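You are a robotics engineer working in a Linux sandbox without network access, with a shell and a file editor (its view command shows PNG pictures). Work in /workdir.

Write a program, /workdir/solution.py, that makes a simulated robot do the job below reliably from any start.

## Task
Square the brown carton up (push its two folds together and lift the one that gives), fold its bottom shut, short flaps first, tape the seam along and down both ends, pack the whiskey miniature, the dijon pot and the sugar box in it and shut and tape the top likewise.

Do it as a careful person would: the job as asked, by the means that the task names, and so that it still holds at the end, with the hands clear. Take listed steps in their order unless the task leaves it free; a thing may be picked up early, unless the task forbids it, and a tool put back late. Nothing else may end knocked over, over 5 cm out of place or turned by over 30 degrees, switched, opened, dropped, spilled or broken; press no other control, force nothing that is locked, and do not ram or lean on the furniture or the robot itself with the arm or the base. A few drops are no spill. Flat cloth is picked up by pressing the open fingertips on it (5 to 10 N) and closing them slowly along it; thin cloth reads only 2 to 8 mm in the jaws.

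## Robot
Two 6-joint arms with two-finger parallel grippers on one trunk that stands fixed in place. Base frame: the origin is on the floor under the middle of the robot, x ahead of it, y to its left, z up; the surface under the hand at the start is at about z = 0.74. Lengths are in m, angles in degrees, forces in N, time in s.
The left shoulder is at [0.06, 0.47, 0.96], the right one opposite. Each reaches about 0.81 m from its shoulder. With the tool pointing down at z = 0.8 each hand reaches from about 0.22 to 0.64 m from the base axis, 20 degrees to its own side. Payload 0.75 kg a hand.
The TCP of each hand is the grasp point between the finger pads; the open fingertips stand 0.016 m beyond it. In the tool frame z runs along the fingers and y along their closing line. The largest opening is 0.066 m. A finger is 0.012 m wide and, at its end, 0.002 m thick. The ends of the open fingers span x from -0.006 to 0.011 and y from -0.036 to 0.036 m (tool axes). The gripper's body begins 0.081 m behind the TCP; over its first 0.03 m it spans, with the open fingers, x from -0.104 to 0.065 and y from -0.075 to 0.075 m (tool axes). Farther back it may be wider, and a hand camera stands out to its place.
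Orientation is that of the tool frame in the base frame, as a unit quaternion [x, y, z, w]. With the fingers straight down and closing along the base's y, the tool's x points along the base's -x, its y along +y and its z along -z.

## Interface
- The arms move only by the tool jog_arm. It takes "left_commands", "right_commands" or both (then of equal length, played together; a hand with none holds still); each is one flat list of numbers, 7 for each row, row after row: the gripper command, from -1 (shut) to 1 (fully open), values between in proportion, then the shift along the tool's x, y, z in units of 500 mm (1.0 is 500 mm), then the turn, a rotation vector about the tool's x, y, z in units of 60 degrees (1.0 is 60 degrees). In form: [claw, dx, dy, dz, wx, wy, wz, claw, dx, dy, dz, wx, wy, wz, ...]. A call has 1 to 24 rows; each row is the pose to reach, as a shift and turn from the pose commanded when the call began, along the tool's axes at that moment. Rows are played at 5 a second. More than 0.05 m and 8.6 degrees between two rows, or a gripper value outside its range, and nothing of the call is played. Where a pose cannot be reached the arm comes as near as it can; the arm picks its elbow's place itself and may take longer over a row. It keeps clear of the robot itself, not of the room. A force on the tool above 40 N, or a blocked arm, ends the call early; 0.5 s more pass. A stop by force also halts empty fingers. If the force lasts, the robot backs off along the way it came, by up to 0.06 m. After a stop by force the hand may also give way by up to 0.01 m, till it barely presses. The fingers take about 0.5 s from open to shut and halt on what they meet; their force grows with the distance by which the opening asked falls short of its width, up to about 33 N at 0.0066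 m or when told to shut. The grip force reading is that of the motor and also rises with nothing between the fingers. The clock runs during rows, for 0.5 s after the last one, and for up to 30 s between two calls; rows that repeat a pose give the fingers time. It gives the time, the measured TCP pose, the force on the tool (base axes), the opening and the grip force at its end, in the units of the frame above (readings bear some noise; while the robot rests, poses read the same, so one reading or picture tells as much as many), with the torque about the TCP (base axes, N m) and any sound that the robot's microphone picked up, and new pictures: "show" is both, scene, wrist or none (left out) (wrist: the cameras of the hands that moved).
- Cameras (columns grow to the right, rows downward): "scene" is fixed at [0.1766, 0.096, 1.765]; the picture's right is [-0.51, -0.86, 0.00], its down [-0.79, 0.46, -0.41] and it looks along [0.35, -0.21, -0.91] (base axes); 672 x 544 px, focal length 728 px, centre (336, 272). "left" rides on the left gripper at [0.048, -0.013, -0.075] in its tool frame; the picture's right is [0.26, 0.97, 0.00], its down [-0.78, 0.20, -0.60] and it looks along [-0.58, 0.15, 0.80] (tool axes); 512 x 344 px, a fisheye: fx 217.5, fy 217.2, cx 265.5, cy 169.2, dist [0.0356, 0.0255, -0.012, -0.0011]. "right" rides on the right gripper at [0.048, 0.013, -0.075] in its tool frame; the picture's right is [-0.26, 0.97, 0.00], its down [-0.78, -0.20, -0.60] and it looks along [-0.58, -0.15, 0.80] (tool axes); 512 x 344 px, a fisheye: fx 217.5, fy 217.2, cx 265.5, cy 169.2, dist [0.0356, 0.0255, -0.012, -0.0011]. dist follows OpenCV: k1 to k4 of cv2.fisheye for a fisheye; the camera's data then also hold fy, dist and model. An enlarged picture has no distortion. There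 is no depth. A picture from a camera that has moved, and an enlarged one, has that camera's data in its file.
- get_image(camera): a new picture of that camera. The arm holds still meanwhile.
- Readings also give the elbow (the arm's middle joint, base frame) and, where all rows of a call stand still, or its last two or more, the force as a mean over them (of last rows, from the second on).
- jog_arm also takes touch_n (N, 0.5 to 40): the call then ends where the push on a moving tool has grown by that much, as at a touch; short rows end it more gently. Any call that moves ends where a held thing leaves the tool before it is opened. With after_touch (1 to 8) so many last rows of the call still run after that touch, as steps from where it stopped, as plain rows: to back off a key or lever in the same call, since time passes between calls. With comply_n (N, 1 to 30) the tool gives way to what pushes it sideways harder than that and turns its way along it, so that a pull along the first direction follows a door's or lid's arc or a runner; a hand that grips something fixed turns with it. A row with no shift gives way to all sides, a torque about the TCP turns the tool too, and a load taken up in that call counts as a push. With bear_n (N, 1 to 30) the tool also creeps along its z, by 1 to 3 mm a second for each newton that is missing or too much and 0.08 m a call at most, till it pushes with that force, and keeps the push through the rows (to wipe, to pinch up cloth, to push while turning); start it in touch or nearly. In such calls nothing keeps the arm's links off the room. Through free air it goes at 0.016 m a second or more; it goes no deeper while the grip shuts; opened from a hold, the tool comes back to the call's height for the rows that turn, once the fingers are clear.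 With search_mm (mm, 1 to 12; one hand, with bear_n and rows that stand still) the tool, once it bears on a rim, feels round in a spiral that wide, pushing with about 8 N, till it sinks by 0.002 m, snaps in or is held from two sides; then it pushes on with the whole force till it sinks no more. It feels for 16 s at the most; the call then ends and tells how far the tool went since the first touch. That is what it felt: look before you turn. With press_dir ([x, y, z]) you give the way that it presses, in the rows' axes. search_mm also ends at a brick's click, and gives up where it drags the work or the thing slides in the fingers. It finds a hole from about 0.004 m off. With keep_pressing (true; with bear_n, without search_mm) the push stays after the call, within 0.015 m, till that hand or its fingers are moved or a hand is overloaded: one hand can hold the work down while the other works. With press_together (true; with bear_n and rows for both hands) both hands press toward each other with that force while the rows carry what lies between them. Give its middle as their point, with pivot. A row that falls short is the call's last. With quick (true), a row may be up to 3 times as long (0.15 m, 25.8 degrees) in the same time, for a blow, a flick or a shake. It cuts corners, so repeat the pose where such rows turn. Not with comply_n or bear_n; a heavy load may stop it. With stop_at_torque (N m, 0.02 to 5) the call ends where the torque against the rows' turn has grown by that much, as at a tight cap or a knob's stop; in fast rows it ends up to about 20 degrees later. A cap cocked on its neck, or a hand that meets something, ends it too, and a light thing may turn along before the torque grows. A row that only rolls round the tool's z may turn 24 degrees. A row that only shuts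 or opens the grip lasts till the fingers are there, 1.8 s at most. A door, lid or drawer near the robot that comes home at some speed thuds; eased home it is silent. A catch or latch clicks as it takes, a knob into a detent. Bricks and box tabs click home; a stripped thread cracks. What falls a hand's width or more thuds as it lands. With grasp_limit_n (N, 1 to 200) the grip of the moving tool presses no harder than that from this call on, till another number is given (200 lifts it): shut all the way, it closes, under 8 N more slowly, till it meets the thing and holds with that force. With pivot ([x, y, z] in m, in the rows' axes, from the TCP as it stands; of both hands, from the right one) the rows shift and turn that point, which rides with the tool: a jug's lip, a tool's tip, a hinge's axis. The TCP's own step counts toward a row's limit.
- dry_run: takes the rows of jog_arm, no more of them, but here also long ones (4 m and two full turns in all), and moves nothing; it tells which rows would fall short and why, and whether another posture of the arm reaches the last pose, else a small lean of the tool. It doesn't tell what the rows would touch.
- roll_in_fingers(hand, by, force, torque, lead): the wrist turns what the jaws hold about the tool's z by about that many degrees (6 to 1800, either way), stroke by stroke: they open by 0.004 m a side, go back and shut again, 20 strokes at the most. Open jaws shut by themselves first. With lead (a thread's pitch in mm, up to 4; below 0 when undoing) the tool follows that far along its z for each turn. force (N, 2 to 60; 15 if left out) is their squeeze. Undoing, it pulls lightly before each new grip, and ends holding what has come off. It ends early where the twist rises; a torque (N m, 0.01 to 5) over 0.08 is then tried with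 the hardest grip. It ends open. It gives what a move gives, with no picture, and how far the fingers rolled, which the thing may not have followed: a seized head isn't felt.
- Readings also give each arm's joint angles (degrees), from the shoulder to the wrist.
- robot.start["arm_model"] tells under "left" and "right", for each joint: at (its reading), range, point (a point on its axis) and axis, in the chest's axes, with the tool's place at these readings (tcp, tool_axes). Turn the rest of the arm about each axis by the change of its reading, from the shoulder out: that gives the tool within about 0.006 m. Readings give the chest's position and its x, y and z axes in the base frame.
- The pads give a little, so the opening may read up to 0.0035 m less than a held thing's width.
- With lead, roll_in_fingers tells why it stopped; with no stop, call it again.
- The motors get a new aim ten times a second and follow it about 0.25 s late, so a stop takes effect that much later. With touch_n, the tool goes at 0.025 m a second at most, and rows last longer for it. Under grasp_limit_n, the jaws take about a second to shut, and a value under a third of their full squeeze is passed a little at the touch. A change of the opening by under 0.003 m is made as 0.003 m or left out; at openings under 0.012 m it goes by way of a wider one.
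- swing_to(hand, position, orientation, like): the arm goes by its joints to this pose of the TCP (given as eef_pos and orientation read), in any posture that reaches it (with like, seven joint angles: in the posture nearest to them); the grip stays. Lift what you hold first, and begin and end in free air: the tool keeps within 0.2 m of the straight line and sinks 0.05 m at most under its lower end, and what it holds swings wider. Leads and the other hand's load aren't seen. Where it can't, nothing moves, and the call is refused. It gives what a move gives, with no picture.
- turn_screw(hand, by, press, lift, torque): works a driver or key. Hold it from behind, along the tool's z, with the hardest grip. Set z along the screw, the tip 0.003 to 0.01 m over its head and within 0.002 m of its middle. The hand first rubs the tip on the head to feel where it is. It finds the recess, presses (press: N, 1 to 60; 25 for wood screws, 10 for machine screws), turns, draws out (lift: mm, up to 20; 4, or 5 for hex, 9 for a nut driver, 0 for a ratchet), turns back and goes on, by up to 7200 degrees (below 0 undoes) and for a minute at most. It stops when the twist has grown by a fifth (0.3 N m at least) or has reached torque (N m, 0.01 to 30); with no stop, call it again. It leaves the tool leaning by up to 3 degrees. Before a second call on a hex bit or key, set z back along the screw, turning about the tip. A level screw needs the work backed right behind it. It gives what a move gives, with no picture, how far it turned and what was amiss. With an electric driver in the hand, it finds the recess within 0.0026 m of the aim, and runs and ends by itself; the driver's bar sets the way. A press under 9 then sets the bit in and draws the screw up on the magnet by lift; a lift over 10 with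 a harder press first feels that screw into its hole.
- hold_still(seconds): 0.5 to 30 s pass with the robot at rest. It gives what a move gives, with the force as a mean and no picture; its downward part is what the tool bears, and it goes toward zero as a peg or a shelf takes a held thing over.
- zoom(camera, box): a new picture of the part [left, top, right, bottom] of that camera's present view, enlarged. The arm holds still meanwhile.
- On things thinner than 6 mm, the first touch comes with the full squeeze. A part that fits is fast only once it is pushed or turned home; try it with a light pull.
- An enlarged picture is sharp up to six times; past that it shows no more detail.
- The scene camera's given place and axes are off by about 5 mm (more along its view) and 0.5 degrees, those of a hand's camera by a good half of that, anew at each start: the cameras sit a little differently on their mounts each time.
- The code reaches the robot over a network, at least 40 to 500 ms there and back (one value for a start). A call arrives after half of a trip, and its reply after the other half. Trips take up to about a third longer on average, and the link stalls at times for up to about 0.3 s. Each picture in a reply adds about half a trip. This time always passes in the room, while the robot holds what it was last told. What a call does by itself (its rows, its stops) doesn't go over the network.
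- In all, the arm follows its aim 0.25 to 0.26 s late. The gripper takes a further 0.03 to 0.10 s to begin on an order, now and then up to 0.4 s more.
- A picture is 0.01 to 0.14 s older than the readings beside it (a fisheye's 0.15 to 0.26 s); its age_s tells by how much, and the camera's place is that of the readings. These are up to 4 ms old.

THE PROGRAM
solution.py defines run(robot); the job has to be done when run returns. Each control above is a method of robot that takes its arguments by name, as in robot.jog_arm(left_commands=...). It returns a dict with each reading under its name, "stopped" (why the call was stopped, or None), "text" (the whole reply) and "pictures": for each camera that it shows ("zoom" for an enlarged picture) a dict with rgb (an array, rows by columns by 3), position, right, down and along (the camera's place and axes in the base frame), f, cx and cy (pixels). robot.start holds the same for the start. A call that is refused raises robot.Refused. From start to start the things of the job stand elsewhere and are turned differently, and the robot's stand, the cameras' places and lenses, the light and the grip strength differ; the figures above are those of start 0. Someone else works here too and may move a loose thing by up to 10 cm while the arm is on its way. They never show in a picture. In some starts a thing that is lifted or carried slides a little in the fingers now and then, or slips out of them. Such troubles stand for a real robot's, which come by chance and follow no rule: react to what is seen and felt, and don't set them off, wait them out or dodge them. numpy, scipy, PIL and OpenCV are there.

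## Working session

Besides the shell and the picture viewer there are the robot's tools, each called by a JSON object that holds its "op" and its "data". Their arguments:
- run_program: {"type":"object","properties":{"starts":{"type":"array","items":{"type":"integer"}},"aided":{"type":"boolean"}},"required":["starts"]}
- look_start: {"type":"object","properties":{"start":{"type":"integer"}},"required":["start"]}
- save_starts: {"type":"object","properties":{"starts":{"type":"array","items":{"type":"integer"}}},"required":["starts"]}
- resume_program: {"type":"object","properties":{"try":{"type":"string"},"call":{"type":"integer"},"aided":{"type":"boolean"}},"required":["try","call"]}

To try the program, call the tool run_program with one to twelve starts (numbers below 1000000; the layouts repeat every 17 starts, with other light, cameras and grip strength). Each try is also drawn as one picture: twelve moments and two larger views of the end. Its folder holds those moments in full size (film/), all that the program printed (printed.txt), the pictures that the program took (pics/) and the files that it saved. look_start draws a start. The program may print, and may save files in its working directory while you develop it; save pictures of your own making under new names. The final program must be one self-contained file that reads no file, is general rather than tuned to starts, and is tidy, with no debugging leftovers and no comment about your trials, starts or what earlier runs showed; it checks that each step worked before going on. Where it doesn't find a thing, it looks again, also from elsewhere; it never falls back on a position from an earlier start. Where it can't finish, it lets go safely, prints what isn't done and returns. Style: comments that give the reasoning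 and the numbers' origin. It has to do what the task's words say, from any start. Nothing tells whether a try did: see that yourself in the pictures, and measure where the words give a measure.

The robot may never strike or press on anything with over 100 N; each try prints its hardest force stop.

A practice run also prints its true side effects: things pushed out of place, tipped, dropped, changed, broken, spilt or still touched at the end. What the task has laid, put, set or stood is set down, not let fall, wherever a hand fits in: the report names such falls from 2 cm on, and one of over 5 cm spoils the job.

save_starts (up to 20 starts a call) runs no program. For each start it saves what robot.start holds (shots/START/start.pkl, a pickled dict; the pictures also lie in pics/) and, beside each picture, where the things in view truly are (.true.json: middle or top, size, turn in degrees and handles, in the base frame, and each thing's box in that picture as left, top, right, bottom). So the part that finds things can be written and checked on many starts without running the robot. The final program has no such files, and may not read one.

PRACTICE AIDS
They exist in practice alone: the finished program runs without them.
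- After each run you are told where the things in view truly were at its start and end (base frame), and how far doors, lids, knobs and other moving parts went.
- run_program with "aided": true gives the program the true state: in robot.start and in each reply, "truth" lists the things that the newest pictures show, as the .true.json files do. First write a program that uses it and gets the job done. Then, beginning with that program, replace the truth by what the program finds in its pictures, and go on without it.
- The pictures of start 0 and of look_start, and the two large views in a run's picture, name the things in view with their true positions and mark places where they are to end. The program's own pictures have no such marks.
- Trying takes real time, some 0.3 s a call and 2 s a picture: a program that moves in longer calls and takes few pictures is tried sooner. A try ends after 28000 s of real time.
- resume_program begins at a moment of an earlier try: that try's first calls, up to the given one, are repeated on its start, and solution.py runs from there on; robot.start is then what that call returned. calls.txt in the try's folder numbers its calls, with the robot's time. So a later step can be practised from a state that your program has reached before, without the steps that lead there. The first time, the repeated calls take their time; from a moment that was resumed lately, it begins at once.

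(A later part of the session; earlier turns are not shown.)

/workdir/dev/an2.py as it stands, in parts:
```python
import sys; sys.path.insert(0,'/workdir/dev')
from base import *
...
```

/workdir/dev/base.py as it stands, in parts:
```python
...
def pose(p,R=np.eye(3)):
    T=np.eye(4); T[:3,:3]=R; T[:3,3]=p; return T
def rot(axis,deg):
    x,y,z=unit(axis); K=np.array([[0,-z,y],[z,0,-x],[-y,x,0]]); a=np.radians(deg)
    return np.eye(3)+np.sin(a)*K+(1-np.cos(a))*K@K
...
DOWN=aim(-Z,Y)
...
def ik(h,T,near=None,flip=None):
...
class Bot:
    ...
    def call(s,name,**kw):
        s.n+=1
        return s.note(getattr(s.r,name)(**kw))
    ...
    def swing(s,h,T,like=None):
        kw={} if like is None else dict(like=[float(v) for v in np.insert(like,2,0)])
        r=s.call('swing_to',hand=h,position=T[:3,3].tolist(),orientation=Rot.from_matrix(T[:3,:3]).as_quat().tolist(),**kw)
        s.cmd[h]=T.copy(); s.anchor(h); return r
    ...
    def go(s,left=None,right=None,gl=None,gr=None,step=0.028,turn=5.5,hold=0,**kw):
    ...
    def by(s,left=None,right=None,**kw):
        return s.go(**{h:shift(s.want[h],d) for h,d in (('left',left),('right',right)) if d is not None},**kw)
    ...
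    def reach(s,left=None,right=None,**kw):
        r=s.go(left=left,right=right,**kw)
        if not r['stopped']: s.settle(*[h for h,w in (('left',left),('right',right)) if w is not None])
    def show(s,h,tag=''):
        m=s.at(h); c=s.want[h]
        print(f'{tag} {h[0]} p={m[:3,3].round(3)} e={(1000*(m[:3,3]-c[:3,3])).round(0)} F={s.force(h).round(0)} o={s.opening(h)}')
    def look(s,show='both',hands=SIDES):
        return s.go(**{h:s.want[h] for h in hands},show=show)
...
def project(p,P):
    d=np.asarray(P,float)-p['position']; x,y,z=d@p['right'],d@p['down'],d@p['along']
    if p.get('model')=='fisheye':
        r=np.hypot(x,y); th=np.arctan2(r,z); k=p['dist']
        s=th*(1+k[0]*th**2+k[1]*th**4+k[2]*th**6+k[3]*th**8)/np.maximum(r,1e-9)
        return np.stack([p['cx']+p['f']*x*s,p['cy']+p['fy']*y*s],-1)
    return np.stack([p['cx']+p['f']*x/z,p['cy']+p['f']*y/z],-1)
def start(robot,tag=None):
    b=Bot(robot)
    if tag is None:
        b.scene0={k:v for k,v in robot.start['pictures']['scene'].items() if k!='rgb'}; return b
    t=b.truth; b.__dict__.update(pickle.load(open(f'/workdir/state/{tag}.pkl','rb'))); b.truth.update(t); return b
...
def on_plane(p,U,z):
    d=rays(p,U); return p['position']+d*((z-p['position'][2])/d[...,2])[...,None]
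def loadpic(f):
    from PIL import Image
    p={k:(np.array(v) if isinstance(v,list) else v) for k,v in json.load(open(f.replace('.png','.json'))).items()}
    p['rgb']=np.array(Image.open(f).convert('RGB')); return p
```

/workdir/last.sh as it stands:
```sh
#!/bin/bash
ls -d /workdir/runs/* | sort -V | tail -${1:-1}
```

View /workdir/start0/pics/000_scene.png

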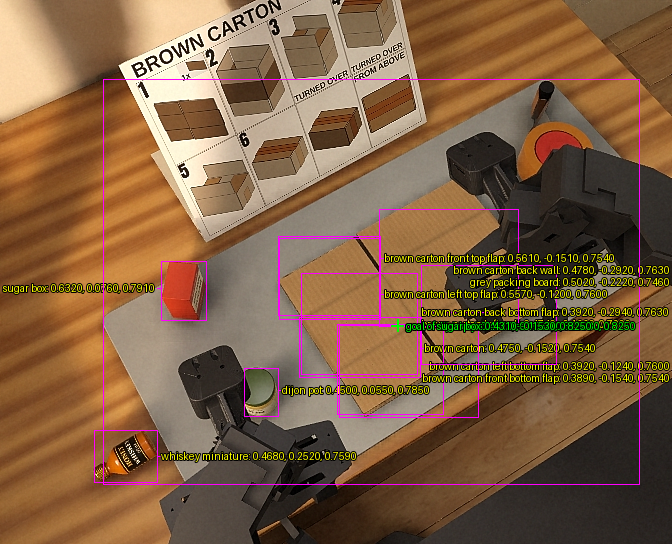

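```bash
cd /workdir; ls shots/5/pics; python3 -c "
import json
for f in ['shots/5/pics/000_scene.true.json']:
    d=json.load(open(f))
    for t in (d if isinstance(d,list) else d.get('things',d)): print(json.dumps(t))
"; ls runs; cat runs/015_start5/printed.txt | head -20; ls runs/015_start5
```

```text
000_left.json
000_left.png
000_left.true.json
000_right.json
000_right.png
000_right.true.json
000_scene.json
000_scene.png
000_scene.true.json
{"name": "brown carton", "centre": [0.472, -0.029, 0.754], "size": [0.2, 0.101, 0.004], "yaw": -90.0, "tilt": 0, "foot_top_z": [0.752, 0.755]}
{"name": "whiskey miniature", "centre": [0.428, 0.197, 0.792], "size": [0.04, 0.04, 0.08], "yaw": 85.0, "tilt": 0, "foot_top_z": [0.752, 0.832], "box": [186, 279, 215, 306]}
{"name": "brown carton inside", "top": [0.428, -0.029, 0.825], "size": [0.188, 0.128], "yaw": -90.0}
{"name": "dijon pot", "centre": [0.527, 0.25, 0.785], "size": [0.052, 0.052, 0.066], "yaw": -83.0, "tilt": 0, "foot_top_z": [0.752, 0.818], "box": [142, 217, 184, 256]}
{"name": "sugar box", "centre": [0.621, 0.118, 0.791], "size": [0.056, 0.04, 0.078], "yaw": 100.0, "tilt": 0, "foot_top_z": [0.752, 0.83], "box": [215, 151, 260, 196]}
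{"name": "brown carton back bottom flap", "centre": [0.385, -0.169, 0.763], "handles": [[0.358, -0.201, 0.763]], "moves": "turns", "axis": [-0.01, -1.0, 0.0], "pivot": [0.421, -0.169, 0.763], "now": 0.0, "shut_open": [90.0, 0.0], "box": [363, 271, 483, 324]}
{"name": "brown carton front bottom flap", "centre": [0.386, -0.029, 0.754], "handles": [[0.359, 0.004, 0.754]], "moves": "turns", "axis": [0.01, 1.0, 0.0], "pivot": [0.422, -0.029, 0.754], "now": 0.0, "shut_open": [90.0, 0.0], "box": [283, 283, 385, 332]}
{"name": "brown carton left bottom flap", "centre": [0.39, 0.001, 0.76], "handles": [[0.363, -0.021, 0.761]], "moves": "turns", "axis": [-0.01, -1.0, 0.03], "pivot": [0.426, 0.001, 0.76], "now": 0.0, "shut_open": [90.0, 0.0], "box": [280, 280, 363, 330]}
{"name": "brown carton back wall", "centre": [0.472, -0.169, 0.763], "moves": "turns", "axis": [-1.0, 0.01, 0.0], "pivot": [0.471, -0.269, 0.761], "now": 178.0, "shut_open": [90.0, 0.0], "box": [354, 212, 479, 283]}
{"name": "brown carton left wall", "centre": [0.472, 0.001, 0.76], "moves": "turns", "axis": [-1.0, 0.01, 0.0], "pivot": [0.472, -0.069, 0.761], "now": 2.0, "shut_open": [90.0, 0.0], "box": [273, 225, 360, 289]}
{"name": "grey packing board", "centre": [0.497, -0.1, 0.746], "size": [0.84, 0.37, 0.012], "yaw": -90.0, "tilt": 0, "foot_top_z": [0.74, 0.752], "box": [125, 116, 631, 369]}
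{"name": "brown carton back top flap", "centre": [0.558, -0.17, 0.763], "handles": [[0.585, -0.17, 0.763]], "moves": "turns", "axis": [0.01, 1.0, 0.0], "pivot": [0.522, -0.17, 0.763], "now": 0.0, "shut_open": [90.0, 0.0], "box": [352, 173, 469, 223]}
{"name": "brown carton left top flap", "centre": [0.555, 0.0, 0.76], "handles": [[0.582, 0.0, 0.76]], "moves": "turns", "axis": [0.01, 1.0, -0.03], "pivot": [0.519, 0.0, 0.76], "now": 0.0, "shut_open": [90.0, 0.0], "box": [272, 186, 353, 234]}
{"name": "brown carton front top flap", "centre": [0.559, -0.03, 0.754], "handles": [[0.586, -0.03, 0.754]], "moves": "turns", "axis": [-0.01, -1.0, 0.0], "pivot": [0.523, -0.03, 0.754], "now": 0.0, "shut_open": [90.0, 0.0], "box": [272, 185, 356, 225]}
002_start5
003_start4
004_start4
005_start5
006_start5
007_start5
008_start5
008_start9
009_start5
010_start5
011_start5
012_start5
013_start5
014_start5
015_start5
[280.0666 145.1257]
[274.8729 148.1961]
[276.4585 145.6047]
calls.txt
film
film.png
pics
printed.txt
solution.py
```

```bash
cd /workdir; for r in runs/00[2-6]*; do echo $r; ls $r/pics | grep png | tr '\n' ' '; echo; done; grep -h -i "gun" shots/*/pics/*.true.json | head -3; python3 - <<'E'
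import json,glob
for f in sorted(glob.glob('/workdir/shots/*/pics/*.true.json'))[:12]:
    d=json.load(open(f))
    for t in (d if isinstance(d,list) else d.get('things',d)):
        if 'gun' in t['name'] or 'tape' in t['name']: print(f[-32:],json.dumps(t))
E
```

```text
runs/002_start5
000_left.png 000_right.png 000_scene.png 
runs/003_start4
000_left.png 000_right.png 000_scene.png 003_scene.png 005_right.png 
runs/004_start4
000_left.png 000_right.png 000_scene.png 003_scene.png 004_zoom.png 005_zoom.png 006_zoom.png 007_zoom.png 008_zoom.png 012_right.png 012_scene.png 013_zoom.png 018_right.png 018_scene.png 019_zoom.png 024_right.png 024_scene.png 025_zoom.png 030_right.png 030_scene.png 031_zoom.png 
runs/005_start5
000_left.png 000_right.png 000_scene.png 
runs/006_start5
000_left.png 000_right.png 000_scene.png 011_left.png 011_right.png 011_scene.png 
{"time_s": 0.0, "things": [{"name": "whiskey miniature", "centre": [0.373, 0.244, 0.792], "size": [0.04, 0.04, 0.08], "yaw": -170.0, "tilt": 0, "foot_top_z": [0.752, 0.832], "box": [289, 97, 315, 127]}, {"name": "brown carton inside", "top": [0.383, -0.081, 0.825], "size": [0.188, 0.128], "yaw": -79.0}, {"name": "dijon pot", "centre": [0.385, 0.088, 0.785], "size": [0.052, 0.052, 0.066], "yaw": -176.0, "tilt": 0, "foot_top_z": [0.752, 0.818], "box": [195, 79, 233, 118]}, {"name": "sugar box", "centre": [0.597, 0.137, 0.791], "size": [0.056, 0.04, 0.078], "yaw": -101.0, "tilt": 0, "foot_top_z": [0.752, 0.83], "box": [206, 174, 240, 216]}, {"name": "brown carton back bottom flap", "centre": [0.369, -0.226, 0.763], "handles": [[0.348, -0.263, 0.763]], "moves": "turns", "axis": [0.19, -0.98, 0.0], "pivot": [0.404, -0.22, 0.763], "now": 0.0, "shut_open": [90.0, 0.0], "box": [45, 34, 129, 96]}, {"name": "brown carton back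 wall", "centre": [0.454, -0.21, 0.763], "moves": "turns", "axis": [-0.98, -0.19, 0.0], "pivot": [0.472, -0.308, 0.761], "now": 178.0, "shut_open": [90.0, 0.0], "box": [53, 69, 132, 126]}, {"name": "brown carton front bottom flap", "centre": [0.342, -0.089, 0.754], "handles": [[0.309, -0.062, 0.754]], "moves": "turns", "axis": [-0.19, 0.98, 0.0], "pivot": [0.377, -0.082, 0.754], "now": 0.0, "shut_open": [90.0, 0.0], "box": [108, 30, 189, 83]}, {"name": "grey packing board", "centre": [0.447, -0.165, 0.746], "size": [0.84, 0.37, 0.012], "yaw": -90.0, "tilt": 0, "foot_top_z": [0.74, 0.752], "box": [5, -40, 325, 203]}, {"name": "brown carton left bottom flap", "centre": [0.34, -0.059, 0.76], "handles": [[0.318, -0.086, 0.761]], "moves": "turns", "axis": [0.19, -0.98, 0.03], "pivot": [0.375, -0.052, 0.76], "now": 0.0, "shut_open": [90.0, 0.0], "box": [110, 32, 188, 85]}, {"name": "brown carton left wall", "centre": [0.421, -0.043, 0.76], "moves": "turns", "axis": [-0.98, -0.19, 0.0], "pivot": [0.435, -0.112, 0.761], "now": 2.0, "shut_open": [90.0, 0.0], "box": [117, 70, 190, 113]}, {"name": "brown carton back top flap", "centre": [0.538, -0.194, 0.763], "handles": [[0.565, -0.189, 0.763]], "moves": "turns", "axis": [-0.19, 0.98, 0.0], "pivot": [0.503, -0.2, 0.763], "now": 0.0, "shut_open": [90.0, 0.0]}, {"name": "brown carton front top flap", "centre": [0.512, -0.056, 0.754], "handles": [[0.539, -0.051, 0.754]], "moves": "turns", "axis": [0.19, -0.98, 0.0], "pivot": [0.477, -0.063, 0.754], "now": 0.0, "shut_open": [90.0, 0.0]}, {"name": "brown carton left top flap", "centre": [0.502, -0.028, 0.76], "handles": [[0.529, -0.022, 0.76]], "moves": "turns", "axis": [-0.19, 0.98, -0.03], "pivot": [0.467, -0.034, 0.76], "now": 0.0, "shut_open": [90.0, 0.0], "box": [180, 135, 191, 152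]}, {"name": "red tape gun", "centre": [0.446, -0.48, 0.781], "size": [0.307, 0.125, 0.058], "yaw": 0.0, "tilt": 0, "foot_top_z": [0.752, 0.81], "handles": [[0.352, -0.497, 0.781]], "box": [6, 43, 55, 128]}, {"name": "carton leaflet", "centre": [0.762, -0.163, 0.873], "size": [0.42, 0.193, 0.265], "yaw": -86.0, "tilt": 0, "foot_top_z": [0.74, 1.005], "box": [47, 180, 199, 315]}]}
{"time_s": 0.0, "things": [{"name": "whiskey miniature", "centre": [0.373, 0.244, 0.792], "size": [0.04, 0.04, 0.08], "yaw": -170.0, "tilt": 0, "foot_top_z": [0.752, 0.832], "box": [466, -3, 509, 48]}, {"name": "brown carton inside", "top": [0.383, -0.081, 0.825], "size": [0.188, 0.128], "yaw": -79.0}, {"name": "dijon pot", "centre": [0.385, 0.088, 0.785], "size": [0.052, 0.052, 0.066], "yaw": -176.0, "tilt": 0, "foot_top_z": [0.752, 0.818], "box": [398, 4, 470, 67]}, {"name": "sugar box", "centre": [0.597, 0.137, 0.791], "size": [0.056, 0.04, 0.078], "yaw": -101.0, "tilt": 0, "foot_top_z": [0.752, 0.83]}, {"name": "brown carton back bottom flap", "centre": [0.369, -0.226, 0.763], "handles": [[0.348, -0.263, 0.763]], "moves": "turns", "axis": [0.19, -0.98, 0.0], "pivot": [0.404, -0.22, 0.763], "now": 0.0, "shut_open": [90.0, 0.0], "box": [148, 19, 291, 133]}, {"name": "brown carton back wall", "centre": [0.454, -0.21, 0.763], "moves": "turns", "axis": [-0.98, -0.19, 0.0], "pivot": [0.472, -0.308, 0.761], "now": 178.0, "shut_open": [90.0, 0.0], "box": [176, 65, 322, 178]}, {"name": "brown carton front bottom flap", "centre": [0.342, -0.089, 0.754], "handles": [[0.309, -0.062, 0.754]], "moves": "turns", "axis": [-0.19, 0.98, 0.0], "pivot": [0.377, -0.082, 0.754], "now": 0.0, "shut_open": [90.0, 0.0], "box": [263, -31, 376, 72]}, {"name": "grey packing board", "centre": [0.447, -0.165, 0.746], "size":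 [0.84, 0.37, 0.012], "yaw": -90.0, "tilt": 0, "foot_top_z": [0.74, 0.752], "box": [45, -59, 525, 218]}, {"name": "brown carton left bottom flap", "centre": [0.34, -0.059, 0.76], "handles": [[0.318, -0.086, 0.761]], "moves": "turns", "axis": [0.19, -0.98, 0.03], "pivot": [0.375, -0.052, 0.76], "now": 0.0, "shut_open": [90.0, 0.0], "box": [268, -29, 387, 74]}, {"name": "brown carton left wall", "centre": [0.421, -0.043, 0.76], "moves": "turns", "axis": [-0.98, -0.19, 0.0], "pivot": [0.435, -0.112, 0.761], "now": 2.0, "shut_open": [90.0, 0.0], "box": [291, 16, 402, 127]}, {"name": "brown carton back top flap", "centre": [0.538, -0.194, 0.763], "handles": [[0.565, -0.189, 0.763]], "moves": "turns", "axis": [-0.19, 0.98, 0.0], "pivot": [0.503, -0.2, 0.763], "now": 0.0, "shut_open": [90.0, 0.0], "box": [216, 126, 333, 202]}, {"name": "brown carton front top flap", "centre": [0.512, -0.056, 0.754], "handles": [[0.539, -0.051, 0.754]], "moves": "turns", "axis": [0.19, -0.98, 0.0], "pivot": [0.477, -0.063, 0.754], "now": 0.0, "shut_open": [90.0, 0.0], "box": [319, 123, 336, 157]}, {"name": "brown carton left top flap", "centre": [0.502, -0.028, 0.76], "handles": [[0.529, -0.022, 0.76]], "moves": "turns", "axis": [-0.19, 0.98, -0.03], "pivot": [0.467, -0.034, 0.76], "now": 0.0, "shut_open": [90.0, 0.0], "box": [319, 78, 405, 157]}, {"name": "red tape gun", "centre": [0.446, -0.48, 0.781], "size": [0.307, 0.125, 0.058], "yaw": 0.0, "tilt": 0, "foot_top_z": [0.752, 0.81], "handles": [[0.352, -0.497, 0.781]], "box": [55, 92, 152, 243]}, {"name": "carton leaflet", "centre": [0.762, -0.163, 0.873], "size": [0.42, 0.193, 0.265], "yaw": -86.0, "tilt": 0, "foot_top_z": [0.74, 1.005], "box": [214, 187, 439, 360]}]}
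{"time_s": 0.0, "things": [{"name": "whiskey miniature", "centre": [0.373, 0.244, 0.792], "size": [0.04, 0.04, 0.08], "yaw": -170.0, "tilt": 0, "foot_top_z": [0.752, 0.832], "box": [117, 285, 149, 308]}, {"name": "brown carton inside", "top": [0.383, -0.081, 0.825], "size": [0.188, 0.128], "yaw": -79.0}, {"name": "dijon pot", "centre": [0.385, 0.088, 0.785], "size": [0.052, 0.052, 0.066], "yaw": -176.0, "tilt": 0, "foot_top_z": [0.752, 0.818], "box": [223, 263, 265, 309]}, {"name": "sugar box", "centre": [0.597, 0.137, 0.791], "size": [0.056, 0.04, 0.078], "yaw": -101.0, "tilt": 0, "foot_top_z": [0.752, 0.83], "box": [196, 117, 247, 171]}, {"name": "brown carton back bottom flap", "centre": [0.369, -0.226, 0.763], "handles": [[0.348, -0.263, 0.763]], "moves": "turns", "axis": [0.19, -0.98, 0.0], "pivot": [0.404, -0.22, 0.763], "now": 0.0, "shut_open": [90.0, 0.0], "box": [393, 282, 535, 345]}, {"name": "brown carton back wall", "centre": [0.454, -0.21, 0.763], "moves": "turns", "axis": [-0.98, -0.19, 0.0], "pivot": [0.472, -0.308, 0.761], "now": 178.0, "shut_open": [90.0, 0.0], "box": [379, 224, 500, 298]}, {"name": "brown carton front bottom flap", "centre": [0.342, -0.089, 0.754], "handles": [[0.309, -0.062, 0.754]], "moves": "turns", "axis": [-0.19, 0.98, 0.0], "pivot": [0.377, -0.082, 0.754], "now": 0.0, "shut_open": [90.0, 0.0], "box": [303, 298, 438, 360]}, {"name": "grey packing board", "centre": [0.447, -0.165, 0.746], "size": [0.84, 0.37, 0.012], "yaw": -90.0, "tilt": 0, "foot_top_z": [0.74, 0.752], "box": [125, 133, 672, 397]}, {"name": "brown carton left bottom flap", "centre": [0.34, -0.059, 0.76], "handles": [[0.318, -0.086, 0.761]], "moves": "turns", "axis": [0.19, -0.98, 0.03], "pivot": [0.375, -0.052, 0.76], "now": 0.0, "shut_open": [90.0, 0.0], "box": [297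, 295, 397, 357]}, {"name": "brown carton left wall", "centre": [0.421, -0.043, 0.76], "moves": "turns", "axis": [-0.98, -0.19, 0.0], "pivot": [0.435, -0.112, 0.761], "now": 2.0, "shut_open": [90.0, 0.0], "box": [286, 233, 390, 309]}, {"name": "brown carton back top flap", "centre": [0.538, -0.194, 0.763], "handles": [[0.565, -0.189, 0.763]], "moves": "turns", "axis": [-0.19, 0.98, 0.0], "pivot": [0.503, -0.2, 0.763], "now": 0.0, "shut_open": [90.0, 0.0], "box": [375, 176, 447, 230]}, {"name": "brown carton front top flap", "centre": [0.512, -0.056, 0.754], "handles": [[0.539, -0.051, 0.754]], "moves": "turns", "axis": [0.19, -0.98, 0.0], "pivot": [0.477, -0.063, 0.754], "now": 0.0, "shut_open": [90.0, 0.0], "box": [283, 188, 382, 233]}, {"name": "brown carton left top flap", "centre": [0.502, -0.028, 0.76], "handles": [[0.529, -0.022, 0.76]], "moves": "turns", "axis": [-0.19, 0.98, -0.03], "pivot": [0.467, -0.034, 0.76], "now": 0.0, "shut_open": [90.0, 0.0], "box": [283, 189, 378, 246]}, {"name": "red tape gun", "centre": [0.446, -0.48, 0.781], "size": [0.307, 0.125, 0.058], "yaw": 0.0, "tilt": 0, "foot_top_z": [0.752, 0.81], "handles": [[0.352, -0.497, 0.781]], "box": [592, 163, 672, 323]}, {"name": "carton leaflet", "centre": [0.762, -0.163, 0.873], "size": [0.42, 0.193, 0.265], "yaw": -86.0, "tilt": 0, "foot_top_z": [0.74, 1.005], "box": [284, 0, 590, 129]}]}
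/shots/1/pics/000_left.true.json {"name": "red tape gun", "centre": [0.446, -0.48, 0.781], "size": [0.307, 0.125, 0.058], "yaw": 0.0, "tilt": 0, "foot_top_z": [0.752, 0.81], "handles": [[0.352, -0.497, 0.781]], "box": [6, 43, 55, 128]}
shots/1/pics/000_right.true.json {"name": "red tape gun", "centre": [0.446, -0.48, 0.781], "size": [0.307, 0.125, 0.058], "yaw": 0.0, "tilt": 0, "foot_top_z": [0.752, 0.81], "handles": [[0.352, -0.497, 0.781]], "box": [55, 92, 152, 243]}
shots/1/pics/000_scene.true.json {"name": "red tape gun", "centre": [0.446, -0.48, 0.781], "size": [0.307, 0.125, 0.058], "yaw": 0.0, "tilt": 0, "foot_top_z": [0.752, 0.81], "handles": [[0.352, -0.497, 0.781]], "box": [592, 163, 672, 323]}
shots/11/pics/000_left.true.json {"name": "red tape gun", "centre": [0.348, -0.524, 0.781], "size": [0.307, 0.125, 0.058], "yaw": 0.0, "tilt": 0, "foot_top_z": [0.752, 0.81], "handles": [[0.255, -0.541, 0.781]], "box": [8, 33, 45, 112]}
hots/11/pics/000_right.true.json {"name": "red tape gun", "centre": [0.348, -0.524, 0.781], "size": [0.307, 0.125, 0.058], "yaw": 0.0, "tilt": 0, "foot_top_z": [0.752, 0.81], "handles": [[0.255, -0.541, 0.781]], "box": [50, -51, 204, 159]}
hots/11/pics/000_scene.true.json {"name": "red tape gun", "centre": [0.348, -0.524, 0.781], "size": [0.307, 0.125, 0.058], "yaw": 0.0, "tilt": 0, "foot_top_z": [0.752, 0.81], "handles": [[0.255, -0.541, 0.781]], "box": [465, 141, 576, 257]}
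```

```bash
cd /workdir; python3 mont.py v/a.png 2 1400 runs/004_start4/pics/013_zoom.png runs/004_start4/pics/019_zoom.png runs/004_start4/pics/025_zoom.png runs/004_start4/pics/031_zoom.png; python3 mont.py v/b.png 2 1400 runs/004_start4/pics/012_right.png runs/004_start4/pics/018_right.png runs/004_start4/pics/024_right.png runs/004_start4/pics/030_right.png; cat mont.py
```

```text
#!/usr/bin/env python3
"""mont.py out cols width files... : montage"""
import sys
from PIL import Image, ImageDraw
import os
out,cols,w=sys.argv[1],int(sys.argv[2]),int(sys.argv[3]); fs=sys.argv[4:]
ims=[Image.open(f).convert('RGB') for f in fs]
ims=[i.resize((w,int(i.height*w/i.width)),Image.LANCZOS) for i in ims]
h=max(i.height for i in ims); rows=(len(ims)+cols-1)//cols
W=Image.new('RGB',(w*cols,h*rows))
for k,(i,f) in enumerate(zip(ims,fs)):
    d=ImageDraw.Draw(i); d.rectangle([0,0,7*len(os.path.basename(f)),12],fill=(0,0,0)); d.text((1,0),os.path.basename(f),fill=(255,255,0))
    W.paste(i,(w*(k%cols),h*(k//cols)))
W.save(out)
```

View /workdir/v/a.png

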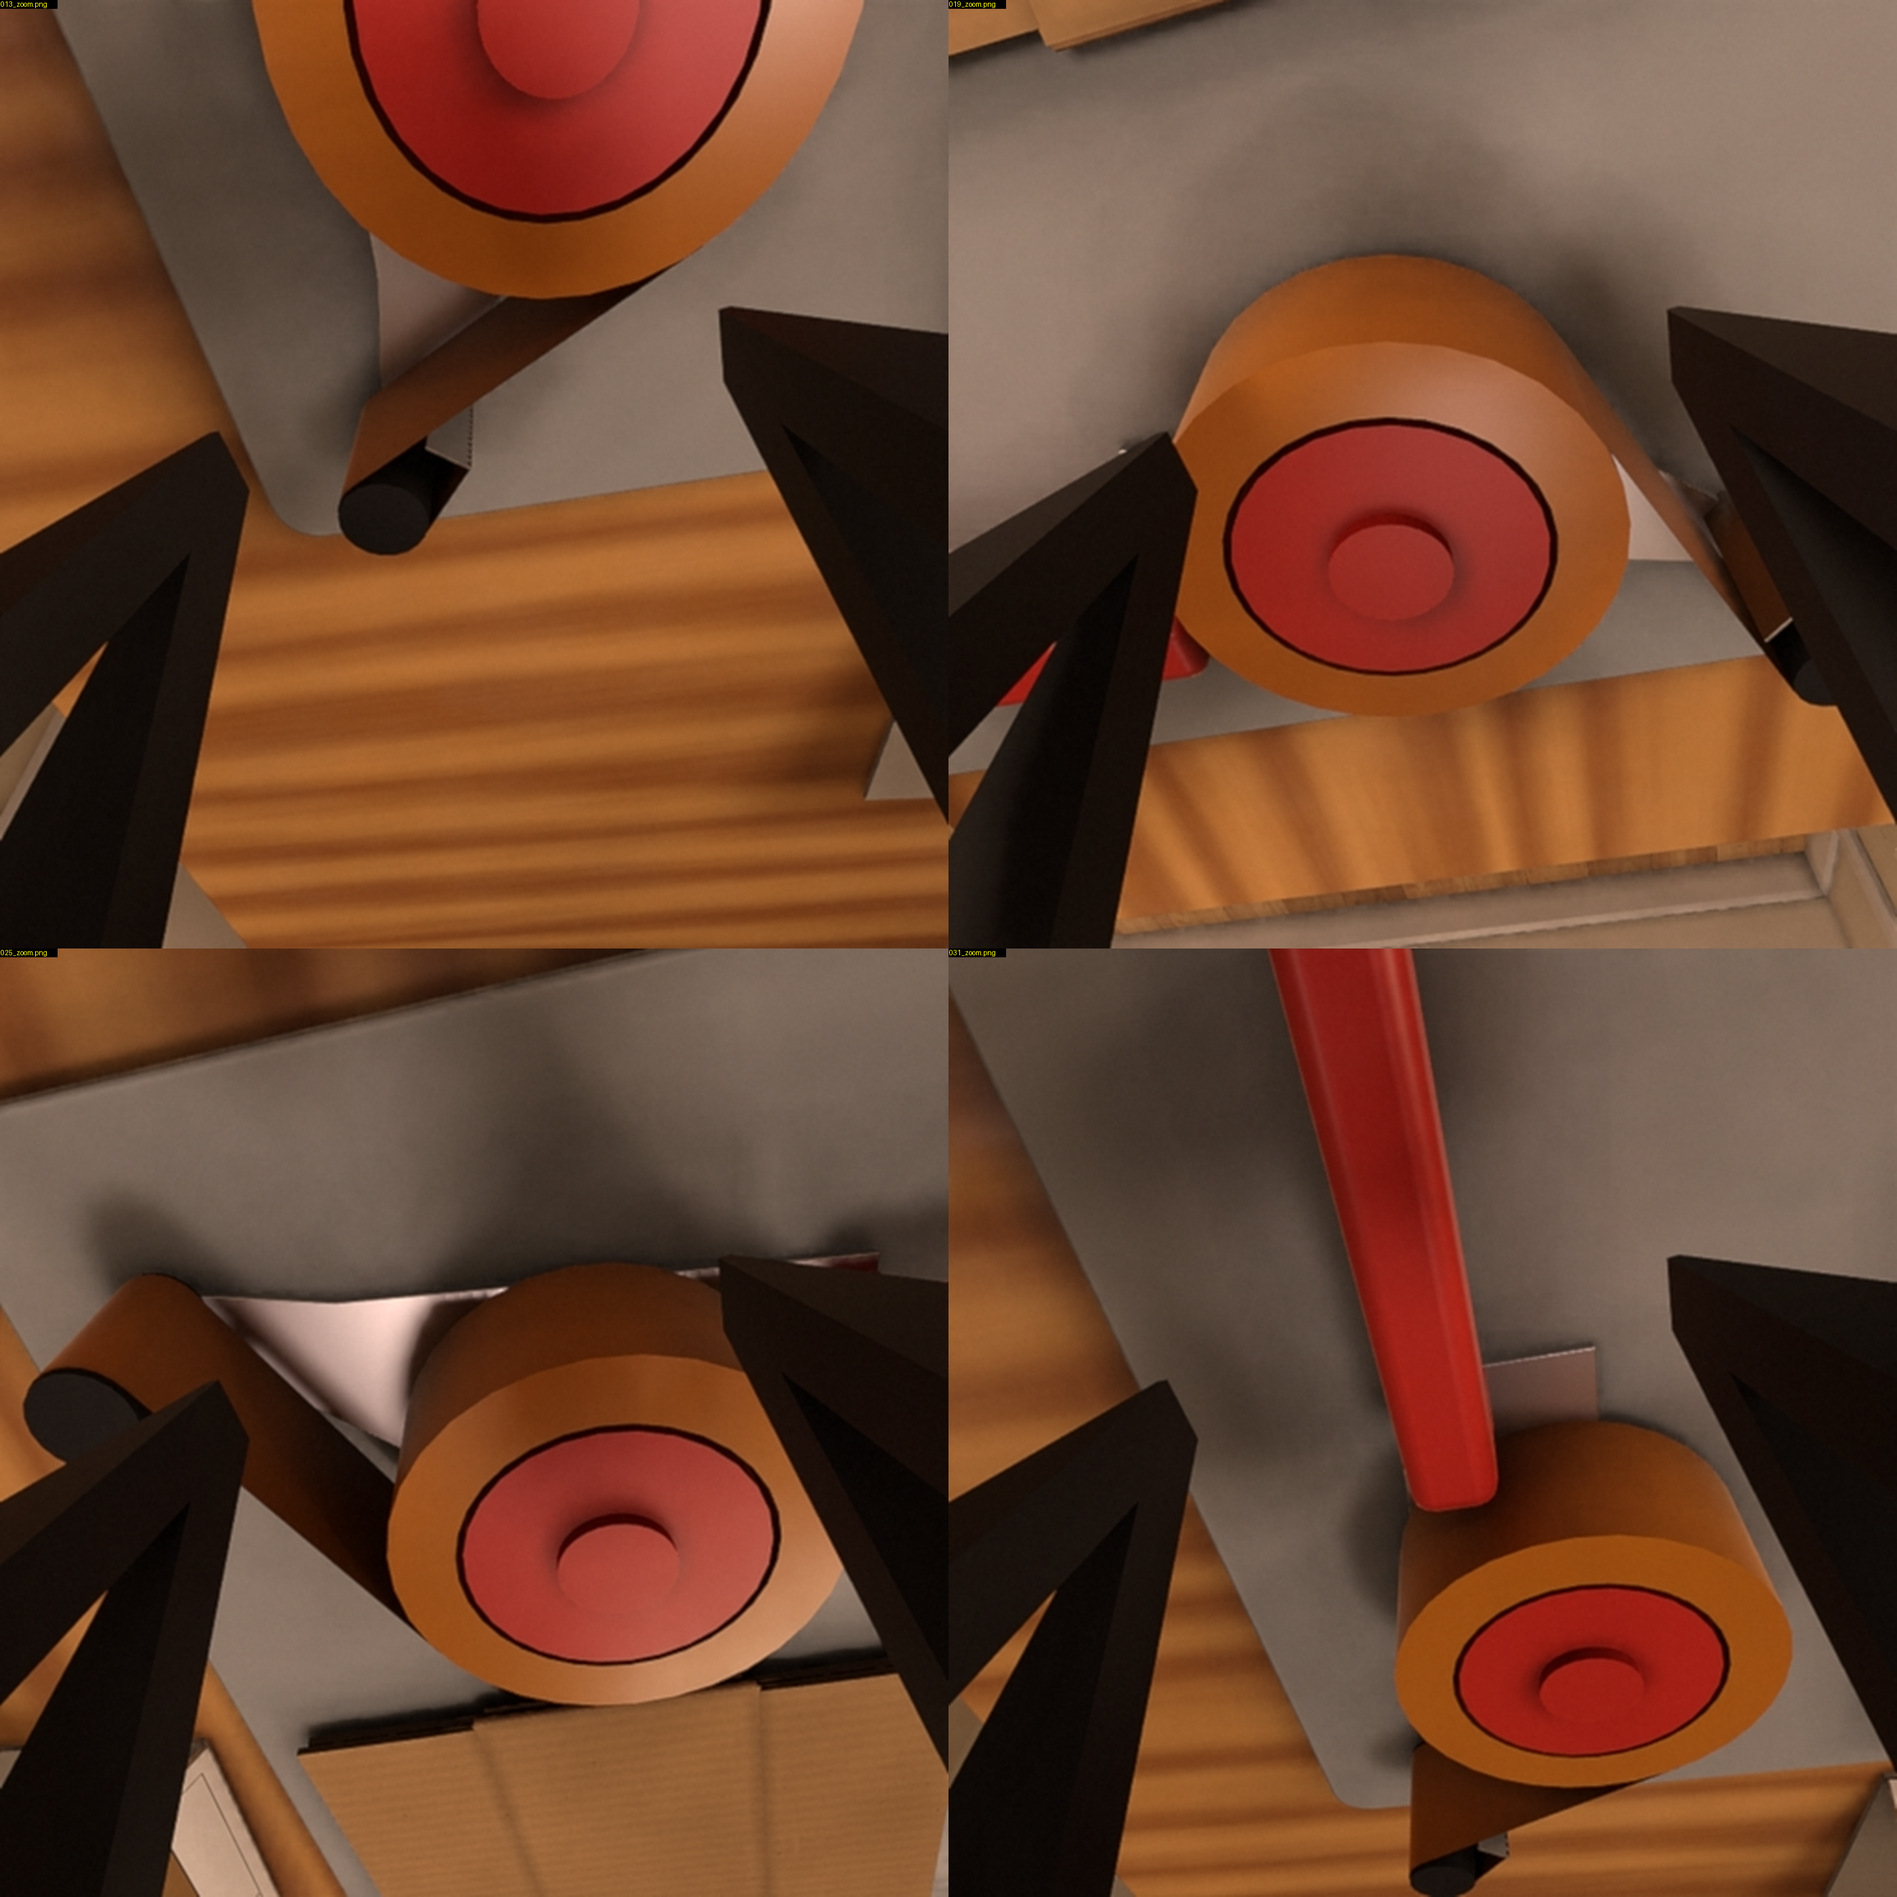

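```bash
cd /workdir; cat > dev/rect.py <<'E'
import sys; sys.path.insert(0,'/workdir/dev')
from base import *
def rect(p,c,half,z,res=0.0005,grid=0.02):
    """top view: up = +x, left = +y"""
    hx,hy=half
    xs=c[0]+np.arange(hx,-hx,-res); ys=c[1]+np.arange(hy,-hy,-res)
    P=np.stack([*np.meshgrid(xs,ys,indexing='ij'),np.full((len(xs),len(ys)),z)],-1)
    u=project(p,P).astype(np.float32)
    im=cv2.remap(p['rgb'],u[...,0],u[...,1],cv2.INTER_CUBIC)
    if grid:
        for k in range(-20,21):
            r=int(round((hx-k*grid)/res)); q=int(round((hy-k*grid)/res))
            col=(0,255,255) if k==0 else (0,160,255)
            if 0<=r<im.shape[0]: im[r,::4]=col; cv2.putText(im,f'{k*grid*1000:.0f}',(0,r),0,0.35,(255,255,0))
            if 0<=q<im.shape[1]: im[::4,q]=col; cv2.putText(im,f'{k*grid*1000:.0f}',(q,10),0,0.35,(255,255,0))
    return im
def save(im,f='/workdir/v/a.png'): cv2.imwrite(f,im[...,::-1])
E
python3 - <<'E'
import sys; sys.path.insert(0,'/workdir/dev')
from rect import *
d=json.load(open('/workdir/shots/4/pics/000_right.true.json'))['things']
g=[t for t in d if 'gun' in t['name']]; print(g)
for k in range(4,9):
    p=loadpic(f'/workdir/runs/004_start4/pics/00{k}_zoom.png'); print(k,on_plane(p,[336,272],0.78),p['f'],p['position'])
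E
```

```text
[{'name': 'red tape gun', 'centre': [0.396, -0.43, 0.781], 'size': [0.307, 0.125, 0.058], 'yaw': 0.0, 'tilt': 0, 'foot_top_z': [0.752, 0.81], 'handles': [[0.302, -0.447, 0.781]], 'box': [54, 54, 161, 193]}]
4 [ 0.4081 -0.405   0.78  ] 2032.7 [0.1017 0.1749 2.0722]
5 [ 0.5003 -0.4404  0.78  ] 4517.1 [0.1017 0.1749 2.0722]
6 [ 0.3902 -0.4305  0.78  ] 3695.8 [0.1017 0.1749 2.0722]
7 [ 0.7683 -0.1089  0.78  ] 1737.3 [0.1017 0.1749 2.0722]
8 [ 0.4249 -0.1352  0.78  ] 1847.9 [0.1017 0.1749 2.0722]
```

```bash
cd /workdir; python3 - <<'E'
import sys; sys.path.insert(0,'/workdir/dev')
from rect import *
p=loadpic(f'/workdir/runs/004_start4/pics/004_zoom.png')
a=rect(p,[0.396,-0.43],(0.18,0.09),0.81); b=rect(p,[0.396,-0.43],(0.18,0.09),0.793); c=rect(p,[0.396,-0.43],(0.18,0.09),0.753)
save(np.hstack([a,b,c]))
E
```

```text
(no output)
```

View /workdir/v/a.png

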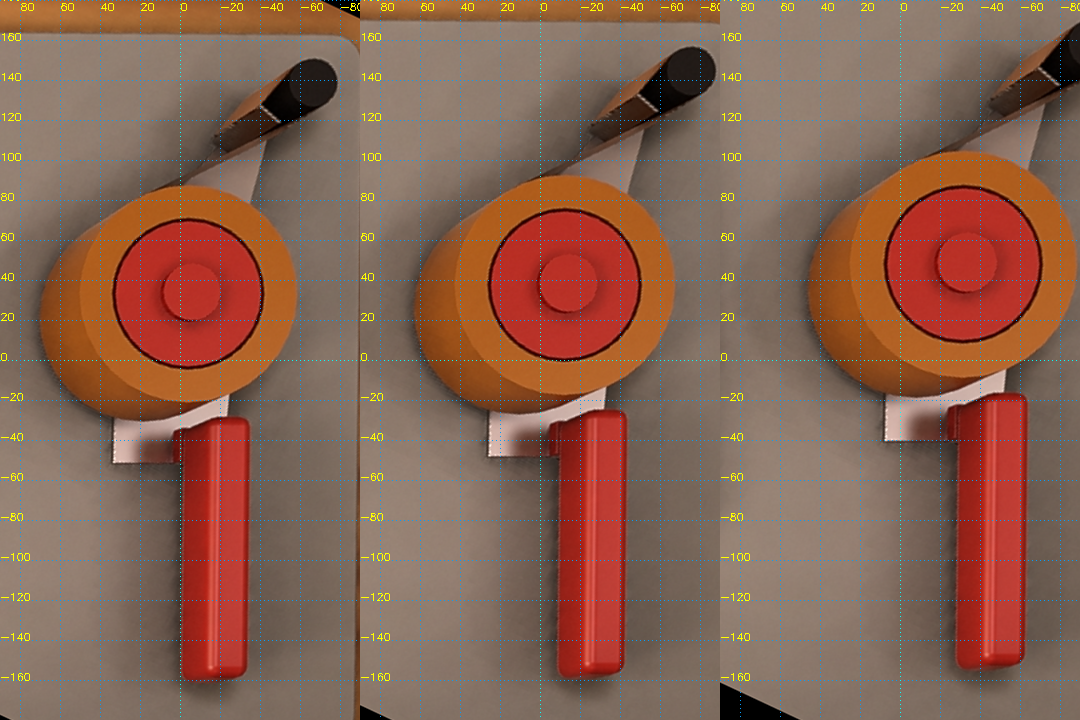

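```bash
cd /workdir; cat > solution.py <<'E'
import sys; sys.path.insert(0,'/workdir/dev')
from base import *
def gun(b,tag=''):
    t=b.fresh.get('red tape gun')
    print(tag,{k:v for k,v in t.items() if k not in('name','box')} if t else None)
def run(robot):
    b=start(robot)
    b.look('wrist')
    g=np.array(b.truth['red tape gun']['centre'])
    b.swing('left',pose([0.3,0.35,1.1],DOWN))
    R=rot(Y,-50)@DOWN
    P=g+[-0.075,-0.017,0.0]+0.006*R[:,2]
    b.go(right=pose(P+[-0.03,0,0.15],R))
    b.reach(right=pose(P-0.05*R[:,2],R))
    b.reach(right=pose(P,R)); b.show('right','at')
    b.go(gr=-1,hold=3,show='both'); b.show('right','shut'); gun(b)
    b.by(right=[0,0,0.03],step=0.01,hold=2,show='wrist'); b.show('right','up'); gun(b); print(b.last['right_torque'])
    b.by(right=[0,0,0.15],step=0.02,hold=2,show='both'); b.show('right','up'); gun(b); print(b.last['right_torque'])
    b.call('hold_still',seconds=3); b.look('wrist',['right']); gun(b)
    b.save('gun')
E
```

```text
(no output)
```

{"op": "run_program", "data": {"starts": [5], "aided": true}}

```text
start 5: the program crashed; ended at 1 s after 1 calls; force stops 0; side effects: none; picture: runs/016_start5/film.png
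truly, at the start (base frame, m): brown carton middle [0.472, -0.029, 0.754], turned -90.0 degrees; whiskey miniature middle [0.428, 0.197, 0.792], turned 85.0 degrees; brown carton inside top [0.428, -0.029, 0.825], turned -90.0 degrees; dijon pot middle [0.527, 0.25, 0.785], turned -83.0 degrees; sugar box middle [0.621, 0.118, 0.791], turned 100.0 degrees; brown carton back bottom flap middle [0.385, -0.169, 0.763], turned to 0.0 degrees (shut 90.0, open 0.0); brown carton front bottom flap middle [0.386, -0.029, 0.754], turned to 0.0 degrees (shut 90.0, open 0.0); brown carton left bottom flap middle [0.39, 0.001, 0.76], turned to 0.0 degrees (shut 90.0, open 0.0); brown carton back wall middle [0.472, -0.169, 0.763], turned to 178.0 degrees (shut 90.0, open 0.0); brown carton left wall middle [0.472, 0.001, 0.76], turned to 2.0 degrees (shut 90.0, open 0.0); grey packing board middle [0.497, -0.1, 0.746], turned -90.0 degrees; brown carton back top flap middle [0.558, -0.17, 0.763], turned to 0.0 degrees (shut 90.0, open 0.0); brown carton left top flap middle [0.555, 0.0, 0.76], turned to 0.0 degrees (shut 90.0, open 0.0); brown carton front top flap middle [0.559, -0.03, 0.754], turned to 0.0 degrees (shut 90.0, open 0.0)
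truly, at the end (base frame, m): brown carton middle [0.472, -0.029, 0.754], turned -90.0 degrees; whiskey miniature middle [0.428, 0.197, 0.792], turned 85.0 degrees; brown carton inside top [0.428, -0.029, 0.825], turned -90.0 degrees; dijon pot middle [0.527, 0.25, 0.785], turned -83.0 degrees; sugar box middle [0.621, 0.118, 0.791], turned 100.0 degrees; brown carton back bottom flap middle [0.385, -0.169, 0.763], turned to 0.0 degrees (shut 90.0, open 0.0); brown carton front bottom flap middle [0.386, -0.029, 0.754], turned to 0.0 degrees (shut 90.0, open 0.0); brown carton left bottom flap middle [0.39, 0.001, 0.76], turned to 0.0 degrees (shut 90.0, open 0.0); brown carton back wall middle [0.472, -0.169, 0.763], turned to 178.0 degrees (shut 90.0, open 0.0); brown carton left wall middle [0.472, 0.001, 0.76], turned to 2.0 degrees (shut 90.0, open 0.0); grey packing board middle [0.497, -0.1, 0.746], turned -90.0 degrees; brown carton back top flap middle [0.558, -0.17, 0.763], turned to 0.0 degrees (shut 90.0, open 0.0); brown carton left top flap middle [0.555, 0.0, 0.76], turned to 0.0 degrees (shut 90.0, open 0.0); brown carton front top flap middle [0.559, -0.03, 0.754], turned to 0.0 degrees (shut 90.0, open 0.0)
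truly, parts that move: brown carton back bottom flap turns from 90 (shut) to 0 (open) degrees: 0 at the start, 0 to 0 on the way, 0 at the end; brown carton front bottom flap turns from 90 (shut) to 0 (open) degrees: 0 at the start, 0 to 0 on the way, 0 at the end; brown carton left bottom flap turns from 90 (shut) to 0 (open) degrees: 0 at the start, 0 to 0 on the way, 0 at the end; brown carton back wall turns from 90 (shut) to 0 (open) degrees: 178 at the start, 178 to 178 on the way, 178 at the end; brown carton left wall turns from 90 (shut) to 0 (open) degrees: 2 at the start, 2 to 2 on the way, 2 at the end; brown carton back top flap turns from 90 (shut) to 0 (open) degrees: 0 at the start, 0 to 0 on the way, 0 at the end; brown carton left top flap turns from 90 (shut) to 0 (open) degrees: 0 at the start, 0 to 0 on the way, 0 at the end; brown carton front top flap turns from 90 (shut) to 0 (open) degrees: 0 at the start, 0 to 0 on the way, 0 at the end
Traceback (most recent call last):
  File "solution.py", line 9, in run
    g=np.array(b.truth['red tape gun']['centre'])
               ~~~~~~~^^^^^^^^^^^^^^^^
KeyError: 'red tape gun'
```

```bash
cd /workdir; python3 - <<'E'
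s=open('solution.py').read()
s=s.replace("    b.look('wrist')\n","    b.go(right=pose([0.4,-0.42,1.0],DOWN),show='wrist')\n")
open('solution.py','w').write(s)
E
```

```text
(no output)
```

{"op": "run_program", "data": {"starts": [5], "aided": true}}

```text
start 5: the program ran to its end; ended at 22 s after 10 calls; force stops 0; side effects: parcel gun is still touched; picture: runs/017_start5/film.png
truly, at the start (base frame, m): brown carton middle [0.472, -0.029, 0.754], turned -90.0 degrees; whiskey miniature middle [0.428, 0.197, 0.792], turned 85.0 degrees; brown carton inside top [0.428, -0.029, 0.825], turned -90.0 degrees; dijon pot middle [0.527, 0.25, 0.785], turned -83.0 degrees; sugar box middle [0.621, 0.118, 0.791], turned 100.0 degrees; brown carton back bottom flap middle [0.385, -0.169, 0.763], turned to 0.0 degrees (shut 90.0, open 0.0); brown carton front bottom flap middle [0.386, -0.029, 0.754], turned to 0.0 degrees (shut 90.0, open 0.0); brown carton left bottom flap middle [0.39, 0.001, 0.76], turned to 0.0 degrees (shut 90.0, open 0.0); brown carton back wall middle [0.472, -0.169, 0.763], turned to 178.0 degrees (shut 90.0, open 0.0); brown carton left wall middle [0.472, 0.001, 0.76], turned to 2.0 degrees (shut 90.0, open 0.0); grey packing board middle [0.497, -0.1, 0.746], turned -90.0 degrees; brown carton back top flap middle [0.558, -0.17, 0.763], turned to 0.0 degrees (shut 90.0, open 0.0); brown carton left top flap middle [0.555, 0.0, 0.76], turned to 0.0 degrees (shut 90.0, open 0.0); brown carton front top flap middle [0.559, -0.03, 0.754], turned to 0.0 degrees (shut 90.0, open 0.0)
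truly, at the end (base frame, m): brown carton middle [0.472, -0.029, 0.754], turned -90.0 degrees; whiskey miniature middle [0.428, 0.197, 0.792], turned 85.0 degrees; brown carton inside top [0.428, -0.029, 0.825], turned -90.0 degrees; dijon pot middle [0.527, 0.25, 0.785], turned -83.0 degrees; sugar box middle [0.621, 0.118, 0.791], turned 100.0 degrees; red tape gun middle [0.456, -0.426, 0.892], turned -4.0 degrees; brown carton right wall middle [0.471, -0.2, 0.756], turned to 2.0 degrees (shut 90.0, open 0.0); brown carton back bottom flap middle [0.385, -0.169, 0.763], turned to 0.0 degrees (shut 90.0, open 0.0); brown carton back wall middle [0.472, -0.169, 0.763], turned to 178.0 degrees (shut 90.0, open 0.0); brown carton right top flap middle [0.554, -0.2, 0.756], turned to -0.0 degrees (shut 90.0, open 0.0); brown carton back top flap middle [0.558, -0.17, 0.763], turned to 0.0 degrees (shut 90.0, open 0.0); grey packing board middle [0.497, -0.1, 0.746], turned -90.0 degrees
truly, parts that move: brown carton back bottom flap turns from 90 (shut) to 0 (open) degrees: 0 at the start, 0 to 0 on the way, 0 at the end; brown carton front bottom flap turns from 90 (shut) to 0 (open) degrees: 0 at the start, 0 to 0 on the way, 0 at the end; brown carton left bottom flap turns from 90 (shut) to 0 (open) degrees: 0 at the start, 0 to 0 on the way, 0 at the end; brown carton back wall turns from 90 (shut) to 0 (open) degrees: 178 at the start, 178 to 178 on the way, 178 at the end; brown carton left wall turns from 90 (shut) to 0 (open) degrees: 2 at the start, 2 to 2 on the way, 2 at the end; brown carton back top flap turns from 90 (shut) to 0 (open) degrees: 0 at the start, 0 to 0 on the way, 0 at the end; brown carton left top flap turns from 90 (shut) to 0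 (open) degrees: 0 at the start, 0 to 0 on the way, 0 at the end; brown carton front top flap turns from 90 (shut) to 0 (open) degrees: 0 at the start, 0 to 0 on the way, 0 at the end
  >> ['right hand out of reach, approached as far as the arm can: row 1 (row 1: joint 6 at its end (1 is at the shoulder); short by 0.009 m and 1.0 degrees)']
at r p=[ 0.394 -0.431  0.798] e=[0. 0. 0.] F=[-5. -0.  7.] o=0.066
shut r p=[ 0.395 -0.431  0.798] e=[1. 0. 0.] F=[-5. -1.  5.] o=0.022
 {'centre': [0.494, -0.417, 0.781], 'size': [0.307, 0.125, 0.058], 'yaw': 2.0, 'tilt': 0, 'foot_top_z': [0.752, 0.81], 'handles': [[0.401, -0.437, 0.781]]}
up r p=[ 0.397 -0.431  0.826] e=[ 3.  1. -2.] F=[  6.   4. -15.] o=0.0216
 {'centre': [0.495, -0.421, 0.797], 'size': [0.307, 0.125, 0.058], 'yaw': -1.0, 'tilt': 8, 'foot_top_z': [0.746, 0.848], 'handles': [[0.402, -0.437, 0.81]]}
[-0.13, -0.05, -0.15]
up r p=[ 0.395 -0.432  0.975] e=[ 0. -1. -3.] F=[  2.  -3. -10.] o=0.0216
 {'centre': [0.454, -0.426, 0.889], 'size': [0.307, 0.125, 0.058], 'yaw': -4.0, 'tilt': 47, 'foot_top_z': [0.755, 1.023], 'handles': [[0.39, -0.439, 0.958]]}
[0.07, 0.11, 0.23]
 {'centre': [0.456, -0.426, 0.892], 'size': [0.307, 0.125, 0.058], 'yaw': -4.0, 'tilt': 46, 'foot_top_z': [0.758, 1.025], 'handles': [[0.391, -0.439, 0.96]]}
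SAVED gun call 10 t 21.4
```

```bash
cd /workdir; cat lastpics.sh; ./lastpics.sh 8 3 520; python3 - <<'E'
import sys; sys.path.insert(0,'/workdir/dev')
from base import *
R=rot(Y,-50)@DOWN
print(ik('right',pose([0.424,-0.432,0.777],R)),ik('right',pose([0.424,-0.432,0.777],R),flip=1))
print(ik('right',pose([0.394,-0.432,0.798],R)))
E
tail -12 runs/017_start5/calls.txt | cut -c1-200
```

```text
#!/bin/bash
# lastpics.sh n cols width [pattern]
D=${RUN:-$(/workdir/last.sh)}
python3 /workdir/mont.py /workdir/v/a.png ${2:-3} ${3:-520} $(ls $D/pics/*.png | grep -E "${4:-.}" | tail -${1:-3})
tail -1 $D/calls.txt
10 21.4 s jog_arm
[  10.2191   25.8206  148.4521 -168.7937   44.3722  178.5493] [ 10.2191  25.8206 148.4521  11.2063 -44.3722  -1.4507]
[  11.8701   18.7598  155.1384 -166.8995   44.0418  178.1977]
1 3.2 s jog_arm
2 4.5 s swing_to
3 7.6 s jog_arm
4 9.3 s jog_arm
5 10.1 s jog_arm
6 12.3 s jog_arm
7 14.1 s jog_arm
8 16.8 s jog_arm
9 20.6 s hold_still
10 21.4 s jog_arm
```

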